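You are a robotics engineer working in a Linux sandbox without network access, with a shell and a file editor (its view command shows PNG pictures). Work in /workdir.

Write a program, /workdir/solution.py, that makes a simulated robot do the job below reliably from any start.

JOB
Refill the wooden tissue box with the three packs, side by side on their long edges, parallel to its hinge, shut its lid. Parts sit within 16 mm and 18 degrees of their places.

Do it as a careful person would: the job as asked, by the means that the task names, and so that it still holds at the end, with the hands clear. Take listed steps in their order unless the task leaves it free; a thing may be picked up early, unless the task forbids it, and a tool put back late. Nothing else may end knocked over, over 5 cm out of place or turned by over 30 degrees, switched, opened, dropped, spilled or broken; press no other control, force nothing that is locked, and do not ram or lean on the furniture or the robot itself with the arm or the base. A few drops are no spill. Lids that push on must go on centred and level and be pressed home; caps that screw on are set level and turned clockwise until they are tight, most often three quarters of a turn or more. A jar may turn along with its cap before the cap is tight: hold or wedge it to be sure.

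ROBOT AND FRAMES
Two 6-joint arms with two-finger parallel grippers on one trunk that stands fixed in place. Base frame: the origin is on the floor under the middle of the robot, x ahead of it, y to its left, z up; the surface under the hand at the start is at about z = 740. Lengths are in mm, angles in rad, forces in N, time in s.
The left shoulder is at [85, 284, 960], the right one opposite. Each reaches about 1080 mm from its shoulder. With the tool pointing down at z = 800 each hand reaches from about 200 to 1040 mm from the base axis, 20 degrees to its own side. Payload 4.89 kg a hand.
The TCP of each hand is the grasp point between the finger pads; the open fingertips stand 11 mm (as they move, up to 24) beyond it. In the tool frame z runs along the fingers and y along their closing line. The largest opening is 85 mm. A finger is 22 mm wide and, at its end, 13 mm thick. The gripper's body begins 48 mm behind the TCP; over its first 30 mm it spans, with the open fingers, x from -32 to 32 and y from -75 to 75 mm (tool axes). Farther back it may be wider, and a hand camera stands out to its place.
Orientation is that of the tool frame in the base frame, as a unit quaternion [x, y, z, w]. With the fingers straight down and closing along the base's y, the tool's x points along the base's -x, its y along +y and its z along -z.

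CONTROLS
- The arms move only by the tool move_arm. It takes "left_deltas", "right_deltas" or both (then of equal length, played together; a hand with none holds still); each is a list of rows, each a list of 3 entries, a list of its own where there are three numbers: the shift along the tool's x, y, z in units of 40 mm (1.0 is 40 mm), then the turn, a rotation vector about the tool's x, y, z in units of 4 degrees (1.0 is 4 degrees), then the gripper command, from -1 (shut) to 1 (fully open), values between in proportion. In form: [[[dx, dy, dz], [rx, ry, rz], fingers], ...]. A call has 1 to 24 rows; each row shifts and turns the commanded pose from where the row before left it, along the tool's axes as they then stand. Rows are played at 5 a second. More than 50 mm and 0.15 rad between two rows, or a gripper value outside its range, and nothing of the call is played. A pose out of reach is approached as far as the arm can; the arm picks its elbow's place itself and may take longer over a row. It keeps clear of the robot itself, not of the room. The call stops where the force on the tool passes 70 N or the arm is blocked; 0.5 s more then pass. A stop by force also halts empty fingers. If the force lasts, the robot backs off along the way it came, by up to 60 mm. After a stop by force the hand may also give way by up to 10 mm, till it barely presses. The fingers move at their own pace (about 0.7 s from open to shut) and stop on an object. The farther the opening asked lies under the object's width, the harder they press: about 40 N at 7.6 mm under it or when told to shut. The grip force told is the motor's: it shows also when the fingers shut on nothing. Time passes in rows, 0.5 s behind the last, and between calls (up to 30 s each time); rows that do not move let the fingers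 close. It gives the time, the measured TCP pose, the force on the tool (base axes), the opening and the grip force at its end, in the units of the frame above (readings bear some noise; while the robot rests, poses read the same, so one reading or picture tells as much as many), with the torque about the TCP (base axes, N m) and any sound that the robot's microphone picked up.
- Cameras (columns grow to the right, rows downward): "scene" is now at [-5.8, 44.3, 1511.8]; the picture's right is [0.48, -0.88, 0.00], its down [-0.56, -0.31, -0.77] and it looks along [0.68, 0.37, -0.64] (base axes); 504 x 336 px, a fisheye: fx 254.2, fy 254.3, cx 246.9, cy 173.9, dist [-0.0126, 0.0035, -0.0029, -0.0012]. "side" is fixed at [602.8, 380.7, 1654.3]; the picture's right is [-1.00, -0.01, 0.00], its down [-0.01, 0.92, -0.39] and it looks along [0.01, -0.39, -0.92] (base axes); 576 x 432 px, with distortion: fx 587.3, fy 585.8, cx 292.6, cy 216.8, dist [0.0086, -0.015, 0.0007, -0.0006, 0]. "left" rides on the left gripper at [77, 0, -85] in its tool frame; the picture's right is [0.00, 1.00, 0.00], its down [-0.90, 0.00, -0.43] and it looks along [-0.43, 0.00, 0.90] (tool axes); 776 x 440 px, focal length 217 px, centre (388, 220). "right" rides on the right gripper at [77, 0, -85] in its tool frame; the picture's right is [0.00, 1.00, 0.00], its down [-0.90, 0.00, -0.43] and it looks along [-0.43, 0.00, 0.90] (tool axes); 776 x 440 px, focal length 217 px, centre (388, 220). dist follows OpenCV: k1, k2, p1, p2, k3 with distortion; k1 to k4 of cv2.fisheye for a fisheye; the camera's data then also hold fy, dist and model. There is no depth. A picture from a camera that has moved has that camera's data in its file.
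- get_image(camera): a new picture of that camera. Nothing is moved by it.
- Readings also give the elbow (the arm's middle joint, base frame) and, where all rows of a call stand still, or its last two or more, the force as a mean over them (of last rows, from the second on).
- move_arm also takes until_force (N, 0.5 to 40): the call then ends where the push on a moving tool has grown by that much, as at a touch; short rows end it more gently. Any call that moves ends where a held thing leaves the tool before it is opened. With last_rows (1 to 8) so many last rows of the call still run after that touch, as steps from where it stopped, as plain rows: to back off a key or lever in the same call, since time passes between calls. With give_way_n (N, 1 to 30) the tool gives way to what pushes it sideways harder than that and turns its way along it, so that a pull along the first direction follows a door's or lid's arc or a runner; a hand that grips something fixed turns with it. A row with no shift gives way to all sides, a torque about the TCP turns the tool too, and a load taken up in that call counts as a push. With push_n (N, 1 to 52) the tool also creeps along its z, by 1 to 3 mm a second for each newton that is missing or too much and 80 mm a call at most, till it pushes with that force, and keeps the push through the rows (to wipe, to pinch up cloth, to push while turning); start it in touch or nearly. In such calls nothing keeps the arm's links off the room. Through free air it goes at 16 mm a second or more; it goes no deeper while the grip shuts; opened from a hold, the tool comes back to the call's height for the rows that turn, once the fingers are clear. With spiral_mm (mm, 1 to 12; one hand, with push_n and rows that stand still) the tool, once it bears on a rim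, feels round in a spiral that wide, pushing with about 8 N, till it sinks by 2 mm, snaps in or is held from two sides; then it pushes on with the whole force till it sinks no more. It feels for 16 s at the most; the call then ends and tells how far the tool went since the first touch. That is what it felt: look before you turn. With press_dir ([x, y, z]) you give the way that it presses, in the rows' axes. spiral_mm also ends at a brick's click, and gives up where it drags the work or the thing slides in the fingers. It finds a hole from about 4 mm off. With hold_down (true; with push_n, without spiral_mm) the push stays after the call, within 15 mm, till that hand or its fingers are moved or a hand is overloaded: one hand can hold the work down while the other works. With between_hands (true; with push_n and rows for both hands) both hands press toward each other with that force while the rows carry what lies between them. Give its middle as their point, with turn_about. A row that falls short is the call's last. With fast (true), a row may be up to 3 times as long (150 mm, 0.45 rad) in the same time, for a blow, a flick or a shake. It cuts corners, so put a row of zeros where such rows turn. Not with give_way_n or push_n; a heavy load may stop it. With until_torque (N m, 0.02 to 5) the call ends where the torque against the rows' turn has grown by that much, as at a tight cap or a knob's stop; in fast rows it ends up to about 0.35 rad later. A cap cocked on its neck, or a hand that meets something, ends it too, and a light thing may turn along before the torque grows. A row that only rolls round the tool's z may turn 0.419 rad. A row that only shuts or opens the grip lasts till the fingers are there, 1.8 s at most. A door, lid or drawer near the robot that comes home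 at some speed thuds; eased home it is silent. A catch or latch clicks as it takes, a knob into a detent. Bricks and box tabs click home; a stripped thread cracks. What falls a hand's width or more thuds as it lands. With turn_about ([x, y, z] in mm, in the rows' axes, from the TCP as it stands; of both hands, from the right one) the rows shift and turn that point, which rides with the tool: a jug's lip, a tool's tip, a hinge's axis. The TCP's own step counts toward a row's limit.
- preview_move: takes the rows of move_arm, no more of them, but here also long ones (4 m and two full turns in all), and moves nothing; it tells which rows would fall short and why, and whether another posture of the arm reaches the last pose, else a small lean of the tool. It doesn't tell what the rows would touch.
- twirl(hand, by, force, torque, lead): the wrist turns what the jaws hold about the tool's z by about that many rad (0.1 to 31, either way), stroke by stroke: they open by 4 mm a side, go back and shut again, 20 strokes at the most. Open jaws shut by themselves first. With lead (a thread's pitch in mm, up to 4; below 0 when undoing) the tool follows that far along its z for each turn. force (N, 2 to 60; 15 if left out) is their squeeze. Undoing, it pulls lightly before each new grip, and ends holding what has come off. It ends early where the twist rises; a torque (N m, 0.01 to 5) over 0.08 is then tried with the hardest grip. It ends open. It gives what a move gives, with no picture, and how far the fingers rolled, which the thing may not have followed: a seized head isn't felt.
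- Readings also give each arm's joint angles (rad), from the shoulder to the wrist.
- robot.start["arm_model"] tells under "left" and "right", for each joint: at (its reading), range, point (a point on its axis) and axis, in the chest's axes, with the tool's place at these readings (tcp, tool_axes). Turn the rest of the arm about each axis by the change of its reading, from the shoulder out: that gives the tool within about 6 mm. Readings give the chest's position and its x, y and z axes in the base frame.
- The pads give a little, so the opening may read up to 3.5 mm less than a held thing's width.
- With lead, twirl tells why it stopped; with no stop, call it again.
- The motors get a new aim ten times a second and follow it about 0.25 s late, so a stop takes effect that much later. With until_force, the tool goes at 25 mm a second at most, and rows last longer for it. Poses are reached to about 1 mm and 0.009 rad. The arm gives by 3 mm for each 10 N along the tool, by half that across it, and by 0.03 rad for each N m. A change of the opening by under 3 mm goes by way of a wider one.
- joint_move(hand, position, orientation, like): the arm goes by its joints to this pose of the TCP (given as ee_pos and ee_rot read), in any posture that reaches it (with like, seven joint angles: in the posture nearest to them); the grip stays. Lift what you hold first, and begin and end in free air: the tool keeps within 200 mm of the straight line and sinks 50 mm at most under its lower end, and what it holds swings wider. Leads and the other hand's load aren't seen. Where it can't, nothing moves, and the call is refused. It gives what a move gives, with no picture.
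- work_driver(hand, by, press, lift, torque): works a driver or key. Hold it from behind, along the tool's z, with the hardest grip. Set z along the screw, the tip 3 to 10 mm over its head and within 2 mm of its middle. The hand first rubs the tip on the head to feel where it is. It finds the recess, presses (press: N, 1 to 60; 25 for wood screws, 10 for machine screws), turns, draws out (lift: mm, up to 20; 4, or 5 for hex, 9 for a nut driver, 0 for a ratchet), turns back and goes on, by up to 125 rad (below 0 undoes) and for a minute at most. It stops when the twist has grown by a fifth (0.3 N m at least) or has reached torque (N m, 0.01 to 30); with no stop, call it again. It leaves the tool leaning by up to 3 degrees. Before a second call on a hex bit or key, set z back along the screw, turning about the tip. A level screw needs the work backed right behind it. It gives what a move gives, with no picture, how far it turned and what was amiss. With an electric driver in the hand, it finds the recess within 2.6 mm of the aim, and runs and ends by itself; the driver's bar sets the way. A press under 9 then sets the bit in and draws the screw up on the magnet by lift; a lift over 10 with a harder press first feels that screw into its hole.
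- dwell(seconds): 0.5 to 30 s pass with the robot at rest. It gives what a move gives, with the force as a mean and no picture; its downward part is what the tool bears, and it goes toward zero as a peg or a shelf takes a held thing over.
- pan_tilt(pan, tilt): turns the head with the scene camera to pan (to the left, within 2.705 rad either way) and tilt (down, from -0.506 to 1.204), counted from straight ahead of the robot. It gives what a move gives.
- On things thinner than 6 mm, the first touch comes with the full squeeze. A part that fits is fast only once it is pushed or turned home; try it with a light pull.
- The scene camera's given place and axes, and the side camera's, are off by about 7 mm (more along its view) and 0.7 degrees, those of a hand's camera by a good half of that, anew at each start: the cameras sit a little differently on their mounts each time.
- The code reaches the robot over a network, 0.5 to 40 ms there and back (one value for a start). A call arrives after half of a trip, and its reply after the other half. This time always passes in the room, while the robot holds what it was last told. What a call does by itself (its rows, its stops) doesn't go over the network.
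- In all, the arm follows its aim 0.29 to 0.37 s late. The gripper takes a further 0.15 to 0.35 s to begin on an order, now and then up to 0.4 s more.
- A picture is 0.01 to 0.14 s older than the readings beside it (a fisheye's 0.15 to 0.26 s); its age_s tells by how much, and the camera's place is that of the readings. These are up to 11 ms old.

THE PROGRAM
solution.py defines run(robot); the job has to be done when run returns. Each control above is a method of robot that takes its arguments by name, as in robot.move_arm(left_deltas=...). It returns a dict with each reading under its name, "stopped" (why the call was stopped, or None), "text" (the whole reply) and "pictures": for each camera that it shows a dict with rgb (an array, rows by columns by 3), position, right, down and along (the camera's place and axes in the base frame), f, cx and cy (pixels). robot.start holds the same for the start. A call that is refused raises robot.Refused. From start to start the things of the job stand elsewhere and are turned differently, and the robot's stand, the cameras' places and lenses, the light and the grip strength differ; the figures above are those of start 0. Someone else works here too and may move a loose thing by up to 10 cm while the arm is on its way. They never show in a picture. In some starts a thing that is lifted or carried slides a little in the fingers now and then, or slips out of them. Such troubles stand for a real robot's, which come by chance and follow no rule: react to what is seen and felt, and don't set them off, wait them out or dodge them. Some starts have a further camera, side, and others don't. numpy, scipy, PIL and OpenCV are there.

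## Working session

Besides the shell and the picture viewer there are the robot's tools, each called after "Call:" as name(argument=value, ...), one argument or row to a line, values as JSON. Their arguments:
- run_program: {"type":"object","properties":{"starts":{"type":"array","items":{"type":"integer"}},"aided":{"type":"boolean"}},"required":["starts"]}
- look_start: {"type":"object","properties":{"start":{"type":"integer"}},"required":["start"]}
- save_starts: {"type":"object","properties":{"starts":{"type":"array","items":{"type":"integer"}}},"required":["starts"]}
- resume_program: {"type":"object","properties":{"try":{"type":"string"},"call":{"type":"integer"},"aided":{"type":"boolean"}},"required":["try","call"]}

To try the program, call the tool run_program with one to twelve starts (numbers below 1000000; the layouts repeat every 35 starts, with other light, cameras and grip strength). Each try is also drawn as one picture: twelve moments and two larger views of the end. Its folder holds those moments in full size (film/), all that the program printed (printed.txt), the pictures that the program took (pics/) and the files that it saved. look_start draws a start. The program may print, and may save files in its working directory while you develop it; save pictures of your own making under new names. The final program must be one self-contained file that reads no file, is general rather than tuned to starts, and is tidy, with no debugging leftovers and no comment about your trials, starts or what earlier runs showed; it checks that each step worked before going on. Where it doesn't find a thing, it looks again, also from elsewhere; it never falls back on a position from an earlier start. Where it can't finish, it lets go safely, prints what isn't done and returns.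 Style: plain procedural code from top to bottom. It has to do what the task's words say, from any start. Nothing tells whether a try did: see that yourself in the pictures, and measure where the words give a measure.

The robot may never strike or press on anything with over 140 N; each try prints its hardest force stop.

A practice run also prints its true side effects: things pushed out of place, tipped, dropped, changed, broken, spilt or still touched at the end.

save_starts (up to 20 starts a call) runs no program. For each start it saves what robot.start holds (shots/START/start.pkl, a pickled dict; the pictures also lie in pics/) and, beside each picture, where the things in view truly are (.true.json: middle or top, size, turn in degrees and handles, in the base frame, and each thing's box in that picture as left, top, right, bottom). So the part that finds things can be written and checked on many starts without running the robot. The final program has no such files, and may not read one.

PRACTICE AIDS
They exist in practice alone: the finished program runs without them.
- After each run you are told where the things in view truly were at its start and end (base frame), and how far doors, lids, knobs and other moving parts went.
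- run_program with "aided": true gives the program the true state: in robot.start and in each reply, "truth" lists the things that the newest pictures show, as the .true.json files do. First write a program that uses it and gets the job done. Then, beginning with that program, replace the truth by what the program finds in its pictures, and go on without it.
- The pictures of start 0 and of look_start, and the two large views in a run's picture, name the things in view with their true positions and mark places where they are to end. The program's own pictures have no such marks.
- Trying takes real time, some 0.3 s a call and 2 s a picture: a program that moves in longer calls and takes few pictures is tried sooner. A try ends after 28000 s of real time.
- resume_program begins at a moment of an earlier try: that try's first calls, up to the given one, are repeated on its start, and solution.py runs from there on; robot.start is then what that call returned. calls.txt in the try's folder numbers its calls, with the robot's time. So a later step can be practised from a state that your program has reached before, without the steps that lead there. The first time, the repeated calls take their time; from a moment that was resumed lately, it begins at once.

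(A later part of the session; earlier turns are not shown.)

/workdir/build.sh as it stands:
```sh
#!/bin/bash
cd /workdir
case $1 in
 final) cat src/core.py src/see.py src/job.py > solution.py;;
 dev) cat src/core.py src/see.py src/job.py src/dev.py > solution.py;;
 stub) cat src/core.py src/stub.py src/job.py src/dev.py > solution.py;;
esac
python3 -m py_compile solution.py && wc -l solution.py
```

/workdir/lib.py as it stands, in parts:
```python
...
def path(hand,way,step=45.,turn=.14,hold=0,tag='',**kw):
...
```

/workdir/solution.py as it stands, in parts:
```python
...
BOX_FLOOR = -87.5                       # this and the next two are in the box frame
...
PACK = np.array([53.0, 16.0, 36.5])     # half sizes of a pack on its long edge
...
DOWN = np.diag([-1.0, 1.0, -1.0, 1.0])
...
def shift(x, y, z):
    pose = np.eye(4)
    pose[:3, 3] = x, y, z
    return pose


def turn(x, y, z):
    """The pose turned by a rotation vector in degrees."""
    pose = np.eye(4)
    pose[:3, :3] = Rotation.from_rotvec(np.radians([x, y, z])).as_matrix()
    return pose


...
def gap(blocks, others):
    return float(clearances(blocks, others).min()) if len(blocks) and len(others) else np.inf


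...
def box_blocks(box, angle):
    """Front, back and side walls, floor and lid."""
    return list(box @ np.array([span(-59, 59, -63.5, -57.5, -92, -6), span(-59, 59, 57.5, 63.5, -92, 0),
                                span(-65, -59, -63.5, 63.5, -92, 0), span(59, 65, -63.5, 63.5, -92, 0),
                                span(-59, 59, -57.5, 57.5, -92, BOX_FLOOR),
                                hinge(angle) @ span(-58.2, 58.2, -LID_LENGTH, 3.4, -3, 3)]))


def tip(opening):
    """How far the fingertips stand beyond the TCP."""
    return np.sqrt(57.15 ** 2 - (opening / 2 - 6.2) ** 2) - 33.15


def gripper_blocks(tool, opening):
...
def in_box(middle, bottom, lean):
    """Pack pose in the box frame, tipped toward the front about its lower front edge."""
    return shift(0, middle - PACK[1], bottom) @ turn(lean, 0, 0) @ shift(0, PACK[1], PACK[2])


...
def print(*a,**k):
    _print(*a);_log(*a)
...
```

```bash
cd /workdir && cat src/see.py
```

```text
# ---------------------------------------------------------------- pictures

def apply(pose, points):
    return points @ pose[..., :3, :3].swapaxes(-1, -2) + pose[..., None, :3, 3]


def project(lens, points):
    """Pixels of the points, for any number of 3x4 projections."""
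    local = lens.astype(np.float32) @ np.vstack([points.T, np.ones(len(points))]).astype(np.float32)
    return (local[..., :2, :] / np.maximum(local[..., 2:, :], 1e-3)).swapaxes(-1, -2)


def sample(image, pixels, method=cv2.INTER_LINEAR):
    rows = np.ascontiguousarray(pixels.reshape(-1, *pixels.shape[-2:]))
    return cv2.remap(image, rows, None, method).reshape(pixels.shape[:-1] + image.shape[2:])


def first_hit(origins, rays, blocks):
    """At what multiple of each ray from its origin the first block is met."""
    nearest = np.full(rays.shape[:-1], np.inf, np.float32)
    for inverse in map(np.linalg.inv, blocks):
        start = apply(inverse, origins).astype(np.float32)
        slowness = 1 / (rays @ inverse[:3, :3].T + 1e-9).astype(np.float32)
        middle, half = np.moveaxis(-start * slowness, -1, 0), np.moveaxis(np.abs(slowness), -1, 0)
        enter, leave = np.maximum.reduce(list(middle - half)), np.minimum.reduce(list(middle + half))
        nearest = np.where((enter < leave) & (enter > 0), np.minimum(nearest, enter), nearest)
    return nearest


def covered(view, blocks):
    """The view, with what lies behind the blocks marked as hidden."""
    rows, columns = np.indices(view["depth"].shape) * 4
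    rays = np.dstack([columns, rows, np.ones_like(rows)]) @ np.linalg.inv(view["lens"][:, :3]).T
    return {**view, "depth": np.minimum(view["depth"], first_hit(view["place"][None], rays, blocks))}


def look(hand, slack=0):
    """A picture of the hand's camera, with maps of how much each pixel looks like band, paper and wood."""
    picture = now["robot"].get_image(camera=hand)["pictures"][hand]
    camera = shift(*picture["position"])
    camera[:3, :3] = np.column_stack([picture["right"], picture["down"], picture["along"]])
    tool = tool_pose(hand)
    camera = tool @ now["mount"][hand] @ np.linalg.inv(tool) @ camera
    inner = np.array([[picture["f"], 0, picture["cx"] - 0.5], [0, picture["f"], picture["cy"] - 0.5], [0, 0, 1]])
    rgb = picture["rgb"].astype(np.float32)
    logs = np.log(cv2.GaussianBlur(rgb, (0, 0), 1.0) + 10)
    light = logs.mean(2)
    plain = (np.ptp(logs, axis=2) < 0.3) & (light > np.median(light)) & (rgb.max(2) < 250)
    logs -= np.median(logs[plain], axis=0)
    red, green, blue = np.moveaxis(logs, 2, 0)
    band = np.clip((green - np.maximum(red, blue) - 0.11) / 0.05, -1, 1)
    glare = rgb[..., 0] > 0.96 * rgb[..., 0].max()
    wood = np.clip(np.minimum(green - blue - 0.13 + 0.09 * glare, red - green + 0.12) / 0.04, -1, 1)
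    paper = np.clip(np.minimum(0.22 - np.ptp(logs, axis=2), logs.mean(2) + 1.0) / 0.06, -1, 0.25)
    view = dict(rgb=rgb, place=camera[:3, 3], lens=inner @ np.linalg.inv(camera)[:3], f=picture["f"], logs=logs,
                stuff=np.dstack([band, paper, wood]), blurred={},
                depth=np.full((rgb.shape[0] // 4, rgb.shape[1] // 4), 1e4, np.float32))
    return covered(view, gripper_blocks(tool, reading(hand, "opening") + slack))


def slopes(image, sigma):
    """Column and row slopes, scaled so that a step shows with its height."""
    smooth = cv2.GaussianBlur(image, (0, 0), sigma)
    return [cv2.Scharr(smooth, -1, *order, scale=np.hypot(sigma, 0.9) * 2.5 / 32) for order in ((1, 0), (0, 1))]


def blurred(view, sigma):
    """The picture's edge tensor and its maps at this blur, in pixels."""
    level = int(np.clip(np.round(2 * np.log2(sigma)), -1, 7))
    if level not in view["blurred"]:
        across, down = slopes(view["rgb"], 2 ** (level / 2))
        tensor = np.dstack([(a * b).mean(2) for a, b in ((across, across), (across, down), (down, down))])
        view["blurred"][level] = tensor, cv2.GaussianBlur(view["stuff"], (0, 0), 2 ** (level / 2))
    return view["blurred"][level]


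# ---------------------------------------------------------------- models and their fit

def pieces(lines, step):
    """Polylines cut into short pieces, as pairs of end points."""
    cuts = [np.linspace(a, b, int(np.linalg.norm(np.subtract(a, b)) / step) + 2)
            for line in lines for a, b in zip(line, line[1:])]
    return np.concatenate([np.stack([cut[:-1], cut[1:]], 1) for cut in cuts])


def edges_of(block):
    corners = itertools.combinations(itertools.product((-1, 1), repeat=3), 2)
    edges = np.array([pair for pair in corners if np.abs(np.subtract(*pair)).sum() == 2])
    return list(apply(block, edges))


def patches_of(block, counts):
    """Small patches all over the block: their middles, and their outward normals scaled by area."""
    middles, normals = [], []
    for axis, side in itertools.product(range(3), (-1, 1)):
        ticks = [[side] if i == axis else (2 * np.arange(n) + 1) / n - 1 for i, n in enumerate(counts)]
        face = list(itertools.product(*ticks))
        area = 4 * np.prod(np.delete(sizes(block), axis)) / len(face)
        middles += face
        normals += [side * area * frame_of(block)[:3, axis]] * len(face)
    return apply(block, np.array(middles)), np.array(normals)


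def pack_model(half, step=11):
    """Edges and surface of a pack with these half sizes; the band runs round its longest axis."""
    body, long = np.diag([*half, 1]), np.argmax(half)
    band = np.diag([*np.where(half == half[long], BAND, half), 1])
    lines = edges_of(body) + [edge for edge in edges_of(band) if edge[0, long] == edge[1, long]]
    middles, normals = patches_of(body, np.round(half / half[long] * 88 / step).astype(int) + (half < 20))
    return dict(edges=pieces(lines, step), middles=middles, normals=normals, solids=[body],
                stuff=np.eye(3)[np.where(np.abs(middles[:, long]) < BAND, 0, 1)])


def box_model(angle, step=11):
    """Edges and wooden surface of the box, with its lid at this angle."""
    lid, is_open = box_blocks(np.eye(4), angle)[-1], bool(angle > 50)
    body = span(-65, 65, -63.5, 63.5, -BOX_HEIGHT, FRONT_RIM)
    lines = [edge for edge in edges_of(body) if edge[:, 2].min() < FRONT_RIM - 1]
    lines += [[(-65, -63.5, 0), (-65, 64, 0), (65, 64, 0), (65, -63.5, 0)], [(-59, 58, 0), (59, 58, 0)]]
    middles, normals = patches_of(body, (4, 4, 2))
    middles, normals = middles[normals[:, 2] == 0], normals[normals[:, 2] == 0]
    if is_open:
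        lines += [[(-59, y, FRONT_RIM), (59, y, FRONT_RIM)] for y in (-63.5, INNER_FRONT)]
        lines += [[(x, 57.5, 0), (x, -63.5, 0), (x * 65 / 59, -63.5, 0)] for x in (-59, 59)]
    face, oval = -3 if is_open else 3, np.linspace(0, 2 * np.pi, 200 // step)
    on_lid = [np.column_stack([33.5 * np.cos(oval), 20.5 * np.sin(oval) - 55.1, np.full_like(oval, face)]),
              [(58, 3.4, face), (58, -LID_LENGTH, face), (-58, -LID_LENGTH, face), (-58, 3.4, face), (58, 3.4, face)]]
    lines += [apply(hinge(angle), np.array(line)) for line in on_lid + [[(-58, -LID_LENGTH, 3), (58, -LID_LENGTH, 3)]] * is_open]
    spots, outward = patches_of(lid, (4, 4, 1))
    solid = np.linalg.norm(spots - lid[:3, 3], axis=1) > 40
    middles, normals = np.vstack([middles, spots[solid]]), np.vstack([normals, outward[solid]])
    return dict(edges=pieces(lines, step), middles=middles, normals=normals / 3, solids=[body, lid],
                stuff=np.tile([0, 0, 1], (len(middles), 1)))


def in_sight(view, poses, points, solids):
    """For each pose: the points' rays from the camera, and which of them are not hidden."""
    eyes = apply(np.linalg.inv(poses), view["place"][None])
    lenses = view["lens"] @ poses
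    pixels, depth = project(lenses, points), lenses[:, 2, :3] @ points.T + lenses[:, 2, 3:]
    free = first_hit(eyes, points - eyes, solids) > 0.995
    free &= (depth > 20) & (sample(view["depth"], pixels / 4, cv2.INTER_NEAREST) > depth - 3)
    return points - eyes, free


def evidence(view, model, poses, blur):
    """For rows of nearby poses: scores of the model's edges and surface, and how much of each is in sight."""
    leading, lenses = poses[:, 0], view["lens"] @ poses
    scale = view["f"] / np.median(np.linalg.norm(leading[:, :3, 3] - view["place"], axis=1)) * 1.15
    tensor, stuff = blurred(view, blur * scale)
    middles = model["edges"].mean(1)
    along = project(lenses[:, 0], model["edges"][:, 1]) - project(lenses[:, 0], model["edges"][:, 0])
    rays, free = in_sight(view, leading, middles, model["solids"])
    lengths = np.linalg.norm(np.cross(unit(rays), model["edges"][:, 1] - model["edges"][:, 0]), axis=-1) * free
    x, y = np.moveaxis(unit(along), -1, 0)
    form = np.stack([y * y - 3 * x * x, -8 * x * y, x * x - 3 * y * y], -1)
    step = np.einsum("knmc,kmc->knm", sample(tensor, project(lenses, middles), cv2.INTER_CUBIC), form)
    edges = np.einsum("knm,km->kn", np.log1p(np.sqrt(step.clip(0)) / 6) - 0.6, lengths)
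    rays, free = in_sight(view, leading, model["middles"], model["solids"])
    areas = -(unit(rays) * model["normals"]).sum(-1).clip(None, 0) * free / 12
    surface = np.einsum("knmc,kmc->kn", sample(stuff, project(lenses, model["middles"])),
                        areas[..., None] * model["stuff"])
    return edges, surface, lengths.sum(1), areas.sum(1)


def nudges(steps):
    """Poses from rows of three shifts and three turns in degrees."""
    poses = np.zeros(steps.shape[:-1] + (4, 4))
    turns = Rotation.from_rotvec(np.radians(steps[..., 3:]).reshape(-1, 3)).as_matrix()
    poses[..., :3, :3], poses[..., :3, 3], poses[..., 3, 3] = turns.reshape(*steps.shape[:-1], 3, 3), steps[..., :3], 1
    return poses


def search(score, starts, spread, blurs, count=48, stiffness=0.0):
    """Random search about each start, drawing in on its best tries. Returns the poses and their scores."""
    random, spread = np.random.default_rng(0), np.array(spread, float)
    centres = np.zeros((len(starts), 1, 6))
    tries = random.normal(size=(len(starts), count, 6))
    for blur in blurs:
        tries[:, :1] = centres
        values = score(starts[:, None] @ nudges(tries * spread), blur) - stiffness * (tries ** 2 * (spread > 0)).sum(-1)
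        best = np.take_along_axis(tries, np.argsort(-values)[:, :count // 5, None], 1)
        scatter, centres = best - centres, best.mean(1, keepdims=True)
        tries = centres + random.normal(size=(len(starts), count, count // 5)) @ scatter / np.sqrt(count // 5)
    poses = starts[:, None] @ nudges(centres * spread)
    return poses[:, 0], score(poses, blurs[-1])[:, 0]


def scorer(views, model):
    return lambda poses, blur: sum(sum(evidence(view, model, poses, blur)[:2]) for view in views)


def likeliest(score, poses, blur, count):
    """The best of many poses, leaving out those much like a better one."""
    values = np.concatenate([score(poses[i:i + 1000, None], blur)[:, 0] for i in range(0, len(poses), 1000)])
    poses, chosen = poses[np.argsort(-values)], []
    while len(poses) and len(chosen) < count:
        chosen.append(poses[0])
        poses = poses[np.linalg.norm((poses - poses[0]) * [45, 45, 45, 1], axis=(1, 2)) > 18]
    return np.array(chosen)


def spread_over(places, turns):
    poses = np.repeat(np.array(turns)[None], len(places), 0)
    poses[..., :3, 3] += places[:, None]
    return poses.reshape(-1, 4, 4)


def grid(x0, x1, y0, y1, z, step):
    return np.array(list(itertools.product(np.arange(x0, x1, step), np.arange(y0, y1, step), [z])))


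def calibrate(hand):
    """Find how the camera sits on its mount, from the outline of the open gripper."""
    view, tool = look(hand), tool_pose(hand)
    eye = apply(np.linalg.inv(tool), view["place"][None])[0]
    lens = view["lens"] @ tool @ shift(*eye)
    outline = np.concatenate([OUTLINE, OUTLINE[:, ::-1] * [1, -1, 1]]) - eye
    points = np.linspace(outline[:, 0], outline[:, 1], 7)[1:-1].reshape(-1, 3)
    outward = np.tile(unit(project(lens, outline[:, 1]) - project(lens, outline[:, 0]))[:, ::-1] * [1, -1], (5, 1))
    fields = {blur: np.dstack(slopes(view["rgb"].mean(2), blur)) for blur in (1, 3)}

    def score(poses, blur):
        rise = (sample(fields[blur], project(lens @ poses, points), cv2.INTER_CUBIC) * outward).sum(-1)
        return np.arcsinh(rise / 20).sum(-1)

    start = likeliest(score, spread_over(np.mgrid[-12:13:2, -12:13:2, -16:17:2].reshape(3, -1).T, [np.eye(4)]), 3, 1)
    poses, _ = search(score, start, [3, 3, 3, 0.3, 0.3, 0.3], [3] * 3 + [1] * 20, 200, 0.1)
    now["mount"][hand] = shift(*eye) @ np.linalg.inv(poses[0]) @ shift(*-eye)


def quality(views, model, pose):
    """The score for each millimetre of edge in sight, and how much the surface looks as it should."""
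    edges, surface, length, area = np.sum([[part.item() for part in evidence(view, model, pose[None, None], FINE)]
                                           for view in views], 0)
    return (edges + surface) / (length + 60), (surface - 15) / (area + 15)


def box_candidates(views, anywhere):
    """Poses around where the box was last seen, or wherever wood surrounds a darker middle."""
    if not anywhere:
        return now["box"] @ spread_over(grid(-120, 121, -120, 121, 0, 12), [turn(0, 0, a) for a in range(-40, 41, 10)])
    places = grid(500, 1200, -500, 500, TABLE + BOX_HEIGHT, 9)
    ring = [(0, 0, 0)] + [44 * turn(0, 0, a)[:3, 0] for a in range(0, 360, 30)]
    ranks = []
    for view in views:
        pixels = project(view["lens"], (places[:, None] + ring).reshape(-1, 3)).reshape(-1, len(ring), 2)
        light, wood = sample(view["logs"].mean(2), pixels), sample(view["stuff"], pixels)[:, 1:, 2]
        ranks.append(wood.mean(1) + np.minimum(light.mean(1) - light[:, 0], 0.5))
    return spread_over(places[np.argsort(-np.max(ranks, 0))[:120]], [turn(0, 0, a) for a in range(0, 360, 10)])


def locate_box(views, anywhere=False):
    """Update the box and its lid's angle from the views. Returns whether it was found."""
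    poses, fits = box_candidates(views, anywhere), []
    for angles in (0, 10, 16, 24, 32), (100, LID_OPEN, 96, 91, 86, 81):
        shortlist = likeliest(scorer(views, box_model(angles[0], 30)), poses, 5, 12)
        for angle in angles:
            score = scorer(views, box_model(angle))
            starts = likeliest(score, shortlist, 4, 3)
            if anywhere and angle == 0:
                starts = np.concatenate([starts @ turn(0, 0, a) for a in range(0, 360, 90)])
            fitted, scores = search(score, starts, [5, 5, 0, 0, 0, 4], [4, 3, 2, 1.4, 1.4], 40)
            nearby = fitted[np.argmax(scores)] @ spread_over(grid(-6, 7, -7.5, 8, 0, 1.5), [np.eye(4)])
            (pose,), (value,) = search(score, likeliest(score, nearby, FINE, 1), [1, 1, 0, 0, 0, 1], [FINE] * 5, 40)
            fits.append((value * (1 if angle in (0, LID_OPEN) else 0.93), angle, pose))
    _, angle, pose = max(fits, key=lambda fit: fit[0])
    if quality(views, box_model(angle), pose)[0] < 0.95:
        return False
    now.update(box=pose, lid=angle)
    return True


def explained(view, blocks):
    """The view without the pixels that show these blocks."""
    return {**view, "depth": np.where(covered(view, blocks)["depth"] < view["depth"], 0, view["depth"])}


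def pack_quality(views, model, pose):
    """The quality of a pack's fit, or zero unless it shows paper, with green just where the band should be."""
    fit, surface = quality(views, model, pose)
    band = quality(views, {**model, "stuff": (2 * model["stuff"] - 1) * [1, 0, 0]}, pose)[1]
    return fit * (fit > 1.0 and surface > -0.3 and band > 0.6)


def fit_packs(views, half, candidates, leeway, may_lean, neighbours):
    """Credible packs of these half sizes as (score, block); each is taken as level unless it clearly leans."""
    model, body = pack_model(half), np.diag([*half, 1])

    def score(poses, blur):
        sunk = -clearances((poses @ body).reshape(-1, 4, 4), neighbours).min(1).reshape(poses.shape[:2])
        return scorer(views, model)(poses, blur) - 25 * (sunk - 1.5).clip(0)

    starts = likeliest(scorer(views, pack_model(half, 22)), candidates, 3, 6)
    starts = search(score, starts, [4, 4, leeway, 0, 0, 5], [3, 2, 2, 1.4, 1.4, FINE], stiffness=2)[0]
    starts = likeliest(score, starts, FINE, 2)
    level = leaning = search(score, starts, [1, 1, leeway, 0, 0, 1], [FINE] * 5, stiffness=1)
    if may_lean:
        leaning = search(score, starts, [3, 3, 5, 9, 7, 3], [3, 2, 2, 1.4, 1.4] + [FINE] * 7, 100)
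    fits = []
    for pose, value, leaning_pose, leaning_value in zip(*level, *leaning):
        if pack_quality(views, model, leaning_pose) > max(1.0, pack_quality(views, model, pose)) + 0.3:
            pose, value = leaning_pose, 0.9 * leaning_value
        if pack_quality(views, model, pose) and gap([pose @ body], neighbours) > -6:
            fits.append((value * (1 if half[2] == PACK[2] else 0.85), upright(pose @ body)))
    return fits


def pack_candidates(views, half, centre, radius, floor):
    """Resting poses within the radius whose band would fall on green pixels."""
    places = grid(centre[0] - radius, centre[0] + radius, centre[1] - radius, centre[1] + radius, floor + half[2], 6)
    rise, near = (0, 8) if half[2] == PACK[0] else (half[2], 1)
    green = [sample(blurred(view, near)[1] + 1, project(view["lens"], places + [0, 0, rise])[:, None])[:, 0, 0]
             for view in views]
    return spread_over(places[np.max(green, 0) > 0.8 / near], [turn(0, 0, a) for a in range(0, 180, 12)])


def clear_of(poses, half, blocks):
    """Those of the poses in which a pack of these half sizes does not sink deep into one of the blocks."""
    for block in blocks:
        poses = poses[clearances(poses @ np.diag([*half, 1]), [block])[:, 0] > -12]
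    return poses


def pick_out_packs(views, options, leeway, most):
    """Take the best fitting pack out of the views again and again. Returns the total score and the blocks."""
    total, found, walls = 0, [], box_blocks(now["box"], now["lid"])[:4]
    while len(found) < most:
        options = [(half, clear_of(poses, half, found[-1:] or walls)) for half, poses in options]
        fits = [fit for half, poses in options if len(poses)
                for fit in fit_packs(views, half, poses, leeway, len(options) > 1, walls + found)]
        if not fits:
            break
        score, block = max(fits, key=lambda fit: fit[0])
        total, found, views = total + score, found + [block], [explained(view, [block]) for view in views]
    return total, found


def locate_packs(views, centre, radius, floor, leeway, most):
    """Blocks of the packs near a point: level on their long edges, or lying anyhow if that fits better."""
    options = [(half, pack_candidates(views, half, centre, radius, floor))
               for half in (PACK, PACK[[0, 2, 1]], PACK[[2, 1, 0]])]
    return max((pick_out_packs(views, chosen, leeway, most) for chosen in (options[:1], options)),
               key=lambda result: result[0])[1]


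def behind_box(views):
    return [covered(view, box_blocks(now["box"], now["lid"])) for view in views]


def over_box(pack):
    return np.abs((np.linalg.inv(now["box"]) @ pack)[:2, 3]).max() < 66


def locate_stowed(views):
    """Update the packs in the open box, as blocks in its frame, the front one first."""
    if now["lid"] > 50:
        packs = locate_packs(behind_box(views), now["box"][:2, 3], 54, now["box"][2, 3] + BOX_FLOOR, 0, 3)
        now["stowed"] = sorted((np.linalg.inv(now["box"]) @ pack for pack in packs if over_box(pack)),
                               key=lambda pack: pack[1, 3])


def locate_loose(views, centre, radius):
    stowed = [now["box"] @ pack for pack in now["stowed"]]
    views = [explained(view, stowed) for view in behind_box(views)]
    return [pack for pack in locate_packs(views, centre, radius, TABLE + 2, 1, 3 - len(stowed)) if not over_box(pack)]


def locate_clutter(views):
    """Points of the table plane where no view shows the bare table or the bare floor of the blue tray."""
    places = grid(600, 1050, -400, 400, TABLE, 7)
    bare = np.zeros(len(places), bool)
    for view in views:
        pixels = project(view["lens"], places)[:, None]
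        tensor, logs = sample(blurred(view, 1.4)[0], pixels)[:, 0], sample(view["logs"], pixels)[:, 0]
        pale, blue = (np.ptp(logs, axis=1) < 0.2) & (logs.mean(1) > -0.35), logs[:, 2] - logs[:, 0] > 0.15
        bare |= (tensor[:, 0] + tensor[:, 2] < 200) & (pale | blue) & (pixels[:, 0] > 2).all(1)
    rows = bare.reshape(len(set(places[:, 0])), -1)
    crossed = np.flatnonzero((rows[:28] & rows[1:29] & rows[2:30]).mean(1) < 0.15)
    rows[:crossed.max(initial=0) + 1] = False       # all before the table's front edge
    now["clutter"] = places[~bare]


def survey():
    """Look over the table with both hands, from more places till all is found. Returns whether the box was."""
    box_seen, now["packs"] = False, []
    for x, y in (780, 40), (860, -70), (700, 140), (860, 180):
        goals = {hand: within_reach(hand, shift(x, y + 190 * side, 1030) @ DOWN) for hand, side in SIDE.items()}
        for hand in sorted(SIDE, key=lambda h: SIDE[h] * (tool_pose(h) - goals[h])[1, 3]):
            travel(hand, goals[hand], 85)
        views = [look(hand) for hand in SIDE]
        if now["clutter"] is None:
            locate_clutter(views)
        box_seen = box_seen or now["box"] is not None and locate_box(views) or locate_box(views, anywhere=True)
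        if box_seen:
            seen = locate_loose(views, (830, 0), 450)
            now["packs"] = (seen + [pack for pack in now["packs"] if gap([pack], seen) > -8])[:3 - len(now["stowed"])]
            if len(known_packs()) == 3:
                break
    return box_seen


def see_box(hand, load=None):
    """Look at the box from where the hand is; an empty hand also looks at what is in it."""
    view = look(hand) if load is None else explained(look(hand), [tool_pose(hand) @ load])
    found = locate_box([view])
    if found and load is None:
        locate_stowed([view])
    return found


def see_pack(hand, pack):
    """Look at the pack and its neighbours. Returns the pack that is nearest to its last place, or None."""
    if over_box(pack):
        seen = [now["box"] @ other for other in now["stowed"]] if see_box(hand) else []
    else:
        seen = locate_loose([look(hand)], pack[:2, 3], 135)
        unseen = [other for other in now["packs"] if other is not pack and gap([other], seen) > -8]
        now["packs"] = (seen + sorted(unseen, key=lambda other: -distance(other, pack)))[:3 - len(now["stowed"])]
    return min(seen, key=lambda other: distance(other, pack), default=None)


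def see_load(hand, load):
    """The held pack, near where it was in the hand, as a block in the tool frame."""
    view, tool, half = look(hand, 12), tool_pose(hand), sizes(load)
    score, expected = scorer([view], pack_model(half)), tool @ frame_of(load)
    slid = np.mgrid[-15:16:3, 0:1, -30:6:3].reshape(3, -1).T
    starts = [likeliest(score, expected @ spread_over(slid, [turn(0, a, 0) for a in turns]), 2, 2)
              for turns in ([0], [-24, -16, -8, 8, 16, 24])]
    poses, scores = search(score, np.concatenate([[expected], *starts]), [2, 1.5, 2, 3, 2, 1.5],
                           [2, 1.4, 1.4] + [FINE] * 9, 80, 2)
    return np.linalg.inv(tool) @ poses[np.argmax(scores * [1, 0.97, 0.97, 0.8, 0.8])] @ np.diag([*half, 1])
```

```bash
cd /workdir && cat src/dev.py; echo ------; cat src/x_drag2.py; echo ------; cat sm.sh; echo -----; cat lg.sh; ls; ls src
```

```text
import pickle, sys, time
def _brief(things):
    out='';box=None
    for t in things:
        if t['name']=='wooden tissue box':
            out+=f" box({t['centre'][0]:.0f},{t['centre'][1]:.0f},{t['centre'][2]:.0f},{t['yaw']:.0f},t{t['tilt']})";box=shift(*t['centre'][:2],832)@turn(0,0,t['yaw']);yaw=t['yaw']
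        if t['name']=='tissue box lid': out+=f" lid {t['now']}"
    for t in things:
        if t['name']=='tissue pack':
            c=None if box is None else (np.linalg.inv(box)@[*t['centre'],1])[:3]
            if c is not None and max(abs(c[:2]))<70: out+=f" in({c[0]:.0f},{c[1]:.0f},{t['centre'][2]:.0f},{(t['yaw']-yaw+90)%180-90:.0f},t{t['tilt']})"
            else: out+=f" p({t['centre'][0]:.0f},{t['centre'][1]:.0f},{t['centre'][2]:.0f},{t['yaw']:.0f},t{t['tilt']})"
    return out
def _log(*a):
    with open('log.txt','a') as fh: _print(*a,file=fh)
_move=move
def move(hand,goals,opening,*a,**k):
    ok=_move(hand,goals,opening,*a,**k)
    r=now['reply'];p=tool_pose(hand)
    f=sys._getframe(1);name=f.f_code.co_name
    if name in('travel','set_fingers','let_go'): name=f.f_back.f_code.co_name+'.'+name
    err=distance(p,goals[-1]) if len(goals) else 0
    _log(f"{r['time']:6.1f} {hand[0]} {name:24s} {np.round(p[:3,3]).astype(int)} e{err:.1f} o{reading(hand,'opening')}/{reading(hand,'gripper_force')} F{np.linalg.norm(reading(hand,'contact_force')):.1f}"+_brief(r.get('truth',[])),'' if ok else 'STOP '+r['stopped'][11:70],r.get('heard',''))
    return ok
_print=print
def print(*a,**k):
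    _print(*a);_log(*a)
class _Robot:
    def __init__(s,r): s.r=r
    def __getattr__(s,n): return getattr(s.r,n)
    def get_image(s,camera):
        r=s.r.get_image(camera=camera);now['n']=now.get('n',0)+1
        f=sys._getframe(2);tag=f.f_code.co_name
        if tag.startswith('<'): tag=f.f_back.f_code.co_name
        pic=dict(r['pictures'][camera]);pic['rgb']=cv2.imencode('.png',pic['rgb'])[1]
        now['truth']=r.get('truth',[])
        pickle.dump(dict(pic=pic,truth=r.get('truth'),hand=camera,tool=tool_pose(camera),opening=reading(camera,'opening'),tag=tag,load=f.f_locals.get('load'),pack=f.f_locals.get('pack'),
            state={k:now[k] for k in('box','lid','packs','stowed','mount')}),open(f'v{now["n"]:03d}_{tag}.pkl','wb'))
        return r
def _b(b,frame=None):
    F=frame_of(b);return f"({b[0,3]:.0f},{b[1,3]:.0f},{b[2,3]:.0f},{(np.degrees(np.arctan2(F[1,0],F[0,0]))+90)%180-90:.0f},t{np.degrees(np.arccos(min(1,abs(F[2,2])))):.0f},h{2*sizes(b)[2]:.0f})"
def _err(b):
    T=[t for t in now.get('truth',[]) if t['name']=='tissue pack']
    if not T: return ''
    e=min(np.linalg.norm(b[:3,3]-t['centre']) for t in T);return f" e{e:.1f}"+(' ERR' if e>4.5 else '')
def _wrap(name):
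    g=globals()[name]
    def w(*a,**k):
        t=time.process_time();r=g(*a,**k);t=time.process_time()-t
        if name=='see_load': s=_b(r)+f" overlap {overlap(r):.1f}"+_err(tool_pose(a[0])@r)
        elif name=='see_pack': s='NONE' if r is None else _b(r)+_err(r)+' all '+' '.join(map(_b,now['packs']))
        else:
            s=f"{r} "+('' if now['box'] is None else _b(now['box'])[:-8]+f") lid {now['lid']} in "+' '.join(map(_b,now['stowed'])))
            for x in now.get('truth',[]):
                if x['name']=='wooden tissue box' and now['box'] is not None:
                    e=np.linalg.norm(now['box'][:2,3]-x['centre'][:2]);s+=f" e{e:.1f}"+(' ERR' if e>3.5 else '')
            if name=='survey': s+=' loose '+' '.join(map(_b,now['packs']))
        _log(f"   v{now['n']} {name} {t:.0f}s",s);return r
    globals()[name]=w
for _n in('see_load','see_pack','see_box','survey'): _wrap(_n)
_pick=pick
def pick(hand,pack,for_box):
    _log('   PICK',hand,_b(pack),for_box);return _pick(hand,pack,for_box)
_run=run
def run(robot):
    _run(_Robot(robot))
------

def work():
    now['box']=shift(752,-152,832)@turn(0,0,-19);now['lid']=104;hand='right'
    move(hand,[],85);calibrate(hand);inspect_box(hand)
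    box=now['box'];v=now['stowed'][0][1,3]
    flip = HALF_TURN if abs(wrist_roll(hand, box @ DOWN)) > 90 else np.eye(4)
    def at(v,z,lean=0): return box@shift(0,v,z)@turn(lean,0,0)@DOWN@shift(0,0,-tip(0))@flip
    move(hand,[at(v-6,15,4)],0,rest=4);move(hand,[at(v-6,-20,4)],0,step=2,until_force=2)
    now['reply']=now['robot'].dwell(seconds=1);_log('F',reading(hand,'mean force'))
    for i in range(8):
        move(hand,[shift(*4*box[:3,1])@tool_pose(hand)],0,step=2,rest=3);_log('F',reading(hand,'mean force'))
    let_go(hand,0,40)
------
#!/bin/bash
# summary of runs: sm.sh 018
for d in runs/$1_start*; do echo "== $d $(tail -1 $d/printed.txt | cut -c1-100)"; grep -h "ERR\|NONE\|False lid\|see_box [0-9]*s False\|left the tool\|thud\|survey [0-9]\|PICK.*False" $d/log.txt | grep -v "raise_lid.*left the tool\|v4 survey.*loose ([^)]*) ([^)]*) ([^)]*)$" | sed 's/  */ /g; s/,t0//g; s/ p([^)]*)//g' | cut -c1-${W:-190} | head -${H:-12}; done
-----
#!/bin/bash
# lg.sh dir [from to] ; drops outside packs unless P=1
if [ -n "$P" ]; then X='s/xxx//'; else X='s/ p([^)]*)//g'; fi
sed "$X; s/  */ /g; s/,t0//g; s/(right hand): //; s/(left hand): //; s/np.float64//g" runs/$1/log.txt | awk -v a=${2:-0} -v b=${3:-99999} '{if($1+0>0) t=$1+0} t>=a && t<=b' | cut -c1-${W:-170}
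__pycache__
build.sh
cal.pkl
cal2.pkl
calfit.py
calfit2.py
e1.py
exp.sh
keep_018.py
last.sh
layouts.py
lg.sh
lib.py
mont.py
off.py
pics
runs
sheet.py
shots
sm.sh
solution.py
src
start0
t1.py
t10.py
t2.py
t3.py
t4.py
t5.py
t6.py
t7.py
t8.py
t9.py
t_reach.py
tab.py
vis.py
core.py
dev.py
job.py
job_old.py
see.py
stub.py
x_drag.py
x_drag2.py
```

```bash
cd /workdir && ls runs; ls runs/020_start41 runs/020_start41/* | head -40; ./lg.sh 020_start41 | tail -20; cat src/x_drag.py
```

```text
002_start1
004_start0
005_start0
006_start0
007_start0
008_start0
009_start0
010_start0
011_start0
012_start0
013_start0
014_start0
014_start4
015_start0
016_start1
016_start2
016_start3
016_start5
016_start6
016_start7
017_start35
017_start36
017_start37
017_start38
018_start38
018_start39
018_start40
018_start41
018_start42
018_start43
018_start44
018_start45
019_start46
019_start47
019_start48
019_start49
019_start50
019_start51
019_start52
019_start53
019_start54
019_start55
019_start56
019_start57
020_start41
runs/020_start41/calls.txt
runs/020_start41/film.png
runs/020_start41/log.txt
runs/020_start41/printed.txt
runs/020_start41/solution.py
runs/020_start41/v001_calibrate.pkl
runs/020_start41/v002_calibrate.pkl
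runs/020_start41/v003_survey.pkl
runs/020_start41/v004_survey.pkl
runs/020_start41/v005_see_box.pkl
runs/020_start41/v006_see_box.pkl
runs/020_start41/v007_see_box.pkl
runs/020_start41/v008_see_pack.pkl
runs/020_start41/v009_see_load.pkl
runs/020_start41/v010_see_load.pkl
runs/020_start41/v011_see_box.pkl
runs/020_start41/v012_see_box.pkl
runs/020_start41/v013_see_pack.pkl
runs/020_start41/v014_see_load.pkl
runs/020_start41/v015_see_load.pkl
runs/020_start41/v016_see_box.pkl
runs/020_start41/v017_see_box.pkl

runs/020_start41:
calls.txt
film
film.png
log.txt
pics
printed.txt
solution.py
v001_calibrate.pkl
v002_calibrate.pkl
v003_survey.pkl
v004_survey.pkl
v005_see_box.pkl
v006_see_box.pkl
v007_see_box.pkl
v008_see_pack.pkl
v009_see_load.pkl
 PICK right (670,55,779,-84,h73) True
 101.3 r pick.travel [670 57 890] e2.2 o59.3/0.3 F0.2 box(752,-151,786,-19) lid 104.0 in(-1,7,781,0) 
 v13 see_pack 1s (671,56,779,-85,h73) e1.4 all (671,56,779,-85,h73) (925,-47,775,47,h73)
 104.4 r pick [672 56 856] e1.0 o59.3/0.1 F0.7 box(752,-151,786,-19) lid 104.0 in(-1,7,781,0) 
 107.0 r pick [672 57 820] e0.8 o59.3/0.1 F0.3 box(752,-151,786,-19) lid 104.0 in(-1,7,781,0) 
 109.5 r pick.set_fingers [672 57 820] e0.0 o32.2/33.1 F0.9 box(752,-151,786,-19) lid 104.0 in(-1,7,781,0) 
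 111.7 r pick [671 56 918] e2.8 o32.2/32.9 F0.7 box(752,-151,786,-19) lid 104.0 in(-1,7,781,0) 
 v14 see_load 1s (-0,0,40,0,t1,h73) overlap 19.2 e1.8
 117.8 r carry_to_box.travel [ 739 -184 929] e1.7 o32.2/32.6 F0.4 box(752,-151,786,-19) lid 104.0 in(-2,-36,882,-1,t1) in(-1,7,781,0) 
 v15 see_load 1s (1,-1,46,0,t1,h73) overlap 13.2 e1.2
 v16 see_box 1s True (751,-151,832,-2) lid 104.0 in (-1,7,-51,0,h73) e0.9
 122.6 r work [ 742 -179 863] e4.6 o32.2/32.8 F1.3 box(752,-151,786,-19) lid 104.0 in(-1,-29,816,-1,t2) in(-1,7,781,0) 
 124.6 r let_go.set_fingers [ 742 -180 863] e0.0 o41.9/0.0 F0.2 box(752,-151,786,-19) lid 104.0 in(-0,-24,781,0) in(-1,8,781,0) 
 126.6 r work.let_go [ 741 -182 932] e2.3 o41.9/0.1 F0.6 box(752,-151,786,-19) lid 104.0 in(-0,-24,781,0) in(-1,8,781,0) 
 128.4 r approach_box.travel [ 730 -204 976] e2.4 o60.0/0.1 F0.6 box(752,-151,786,-19) lid 104.0 in(-0,-24,781,0) in(-1,8,781,0) 
 v17 see_box 3s True (751,-151,832,-2) lid 104.0 in (0,-23,-51,1,h73) (-0,9,-51,1,h73) e1.4
MARK
 133.0 l park.travel [ 519 519 1028] e2.1 o85.2/0.1 F1.1 box(752,-151,786,-19) lid 104.0 in(-0,-24,781,0) in(-1,8,781,0) 
 136.6 r park.travel [ 521 -518 1032] e3.2 o85.0/0.0 F0.8 box(752,-151,786,-19) in(-0,-24,781,0) in(-1,8,781,0) 
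Done: the three packs are in the box and its lid is shut.

def work():
    for hand in SIDE: calibrate(hand)
    survey();hand=box_hand();inspect_box(hand);raise_lid(hand);inspect_box(hand);move_a_pack();inspect_box(hand)
    pack=min(now['packs'],key=lambda p:p[0,3]);load=pick(hand,pack,True);load=carry_to_box(hand,load)
    hold = best_turn(hand, np.linalg.inv(frame_of(load)));box=now['box'];entry=(INNER_FRONT + free_to()) / 2
    move(hand,[box@in_box(entry,8,0)@hold,box@in_box(entry,-55,0)@hold],23,step=8);let_go(hand,42,70);inspect_box(hand)
    _log('MARK')
```

Call:
resume_program(
  try="020_start41",
  call=60,
  aided=true,
)

```text
start 41: the program ran to its end; ended at 167 s after 19 calls; force stops 0; side effects: none; picture: runs/021_start41/film.png
truly, at the start (base frame, mm): wooden tissue box middle [752.0, -156.0, 786.0], turned -19.0 degrees; tissue pack middle [671.0, 56.0, 780.0], turned -84.0 degrees; tissue pack middle [761.0, 79.0, 780.0], turned 170.0 degrees; tissue pack middle [926.0, -46.0, 776.0], turned 47.0 degrees; tissue box lid middle [750.0, -160.0, 829.0], turned to -0.0 degrees (shut 0.0, open 104.0); blue stock tray middle [737.0, 63.0, 748.0], turned -84.0 degrees; red checked tea towel middle [740.0, 388.0, 759.0]; yellow dish cloth middle [796.0, -564.0, 762.0]
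truly, at the end (base frame, mm): wooden tissue box middle [752.0, -153.0, 786.0], turned -19.0 degrees; tissue pack middle [744.0, -173.0, 781.0], turned 161.0 degrees; tissue pack middle [753.0, -141.0, 781.0], turned 161.0 degrees; tissue pack middle [926.0, -46.0, 776.0], turned 47.0 degrees; red checked tea towel middle [740.0, 388.0, 759.0]; yellow dish cloth middle [796.0, -564.0, 762.0]; bamboo linen crate middle [800.0, -590.0, 765.0], turned -90.0 degrees
truly, parts that move: tissue box lid turns from 0 (shut) to 104 (open) degrees: -0 at the start, -0 to 104 on the way, 104 at the end
Done: the three packs are in the box and its lid is shut.
```

```bash
cd /workdir && ./lg.sh 021_start41 | tail -32
```

```text
 130.0 r work [ 730 -205 976] e0.0 o84.7/0.0 F1.3 box(752,-153,786,-19) lid 104.0 in(0,-22,781,0) in(-3,11,781,-1) 
 132.6 r approach_box.travel [ 734 -207 974] e1.1 o60.1/0.1 F0.8 box(752,-153,786,-19) lid 104.0 in(0,-22,781,0) in(-3,11,781,-1) 
 v2 see_box 3s True (751,-153,832,-1) lid 104.0 in (-1,-21,-51,2,h73) (-3,10,-51,0,h73) e1.0
 137.8 r work [ 742 -182 868] e2.7 o0.0/33.0 F0.5 box(752,-153,786,-19) lid 104.0 in(0,-22,781,0) in(-3,11,781,-1) 
 141.7 r work [ 740 -179 842] e6.9 o0.0/32.9 F0.7 box(752,-153,786,-19) lid 104.0 in(0,-22,781,0) in(-3,11,781,-1) STOP row 17 the force on the tool changed by as mu 
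F [-0.14, -0.03, 0.24]
 145.1 r work [ 742 -176 842] e0.8 o0.0/33.4 F0.7 box(752,-153,786,-19) lid 104.0 in(0,-22,781,0) in(-3,11,781,-1) 
F [-0.2, -0.33, -0.03]
 146.9 r work [ 743 -172 842] e0.4 o0.0/32.4 F1.2 box(752,-153,786,-19) lid 104.0 in(0,-22,781,0) in(-3,11,781,0) 
F [0.27, -0.16, 0.35]
 148.8 r work [ 744 -169 842] e0.6 o0.0/33.2 F3.2 box(752,-153,786,-19) lid 104.0 in(0,-22,781,0) in(-3,11,781,0) 
F [0.66, 0.18, 1.98]
 150.6 r work [ 746 -165 843] e0.7 o0.0/32.6 F3.2 box(752,-153,786,-19) lid 104.0 in(-0,-20,782,0,t3) in(-3,13,782,0,t3) 
F [0.63, -0.54, 2.7]
 152.4 r work [ 746 -162 844] e1.1 o0.0/32.8 F3.6 box(752,-153,786,-19) lid 104.0 in(-0,-18,783,0,t6) in(-3,15,783,0,t5) 
F [-1.06, -0.83, 3.25]
 154.2 r work [ 748 -157 844] e0.9 o0.0/32.7 F5.0 box(752,-153,786,-19) lid 104.0 in(0,-16,783,0,t9) in(-3,17,784,0,t9) 
F [-0.75, -0.34, 5.26]
 156.1 r work [ 749 -154 844] e0.6 o0.0/33.3 F5.1 box(752,-153,786,-19) lid 104.0 in(-0,-14,784,0,t12) in(-3,19,784,0,t12) 
F [1.74, -0.45, 4.58]
 157.9 r work [ 751 -150 844] e0.2 o0.0/33.0 F7.4 box(752,-153,786,-19) lid 104.0 in(-0,-12,784,0,t15) in(-3,21,784,0,t15) 
F [-0.69, 0.17, 7.13]
 159.7 r let_go.set_fingers [ 751 -150 844] e0.0 o0.0/33.2 F6.6 box(752,-153,786,-19) lid 104.0 in(-0,-12,784,0,t15) in(-3,21,784,0,t15) 
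 161.3 r work.let_go [ 751 -150 881] e2.8 o0.0/33.1 F1.0 box(752,-153,786,-19) lid 104.0 in(-1,-22,781,0) in(-3,12,781,0) 
 162.9 l park.travel [ 520 520 1030] e0.7 o85.2/0.0 F1.4 box(752,-153,786,-19) lid 104.0 in(-1,-22,781,0) in(-3,12,781,0) 
 167.2 r park.travel [ 522 -519 1030] e1.8 o85.2/0.0 F0.6 box(752,-153,786,-19) in(-1,-22,781,0) in(-3,12,781,0) 
Done: the three packs are in the box and its lid is shut.
```

```bash
cd /workdir && export OMP_NUM_THREADS=1 OPENBLAS_NUM_THREADS=1 && ./build.sh final && cat > /tmp/c1.py <<'E'
import sys; sys.path.insert(0,'/workdir')
from solution import *
B=box_blocks(np.eye(4),104)
for depth in (18,10):
  for pitch in (0,18):
    hold=shift(0,0,PACK[2])@turn(0,pitch,0)@shift(0,0,tip(32)-depth+8*np.sin(np.radians(pitch)))@DOWN
    for v,lean in (7,12),(22,17),(24,18),(26,19):
        out=[]
        for part in np.linspace(0,1,5):
            t=in_box(-19+part*(v+19),-30-32*part,lean*part)@hold
            out.append(gap(gripper_blocks(t,32),B))
        t=in_box(v,BOX_FLOOR,lean)@hold
        print(depth,pitch,v,lean,np.round(out,1),'floor: lid',round(gap(gripper_blocks(t,42),B[5:]),1),'walls',round(gap(gripper_blocks(t,42),B[:4]),1),'up',[round(gap(gripper_blocks(shift(0,0,z)@t,42),B),1) for z in (20,40,70)])
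E
python3 /tmp/c1.py
```

```text
1126 solution.py
18 0 7 12 [13.6 12.4 11.4 10.5  9.7] floor: lid 3.5 walls -5.5 up [8.3, 13.2, 20.4]
18 0 22 17 [13.6 11.8 10.2  8.9  7.7] floor: lid 1.5 walls 0.9 up [6.4, 11.2, 18.4]
18 0 24 18 [13.6 11.9 10.5  9.3  8.3] floor: lid 2.1 walls 1.1 up [6.9, 11.8, 19.0]
18 0 26 19 [13.6 12.  10.7  9.7  8.9] floor: lid 2.7 walls 1.3 up [7.6, 12.4, 19.6]
18 18 7 12 [12.7 11.3 10.1  9.   8. ] floor: lid 1.8 walls -5.5 up [6.6, 11.5, 18.7]
18 18 22 17 [12.7 10.6  8.7  7.1  5.7] floor: lid -0.5 walls 0.9 up [4.4, 9.2, 16.5]
18 18 24 18 [12.7 10.7  9.   7.5  6.2] floor: lid 0.1 walls 1.1 up [4.9, 9.8, 17.0]
18 18 26 19 [12.7 10.8  9.2  7.9  6.8] floor: lid 0.6 walls 1.3 up [5.5, 10.3, 17.6]
10 0 7 12 [15.6 14.8 14.1 13.6 13.2] floor: lid 7.0 walls 1.1 up [9.7, 16.7, 23.9]
10 0 22 17 [15.6 14.3 13.3 12.5 11.8] floor: lid 5.6 walls 0.9 up [10.5, 15.3, 22.6]
10 0 24 18 [15.6 14.4 13.6 13.  12.5] floor: lid 6.3 walls 1.1 up [11.2, 16.0, 23.3]
10 0 26 19 [15.6 14.6 13.9 13.5 13.2] floor: lid 7.1 walls 1.3 up [11.9, 16.7, 24.0]
10 18 7 12 [14.5 13.5 12.7 11.9 11.3] floor: lid 5.1 walls -2.0 up [9.7, 14.8, 22.1]
10 18 22 17 [14.5 12.9 11.6 10.6  9.6] floor: lid 3.5 walls 0.9 up [8.3, 13.1, 20.4]
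10 18 24 18 [14.5 13.1 11.9 11.  10.3] floor: lid 4.1 walls 1.1 up [8.9, 13.8, 21.0]
10 18 26 19 [14.5 13.2 12.2 11.5 10.9] floor: lid 4.8 walls 1.3 up [9.6, 14.4, 21.7]
```

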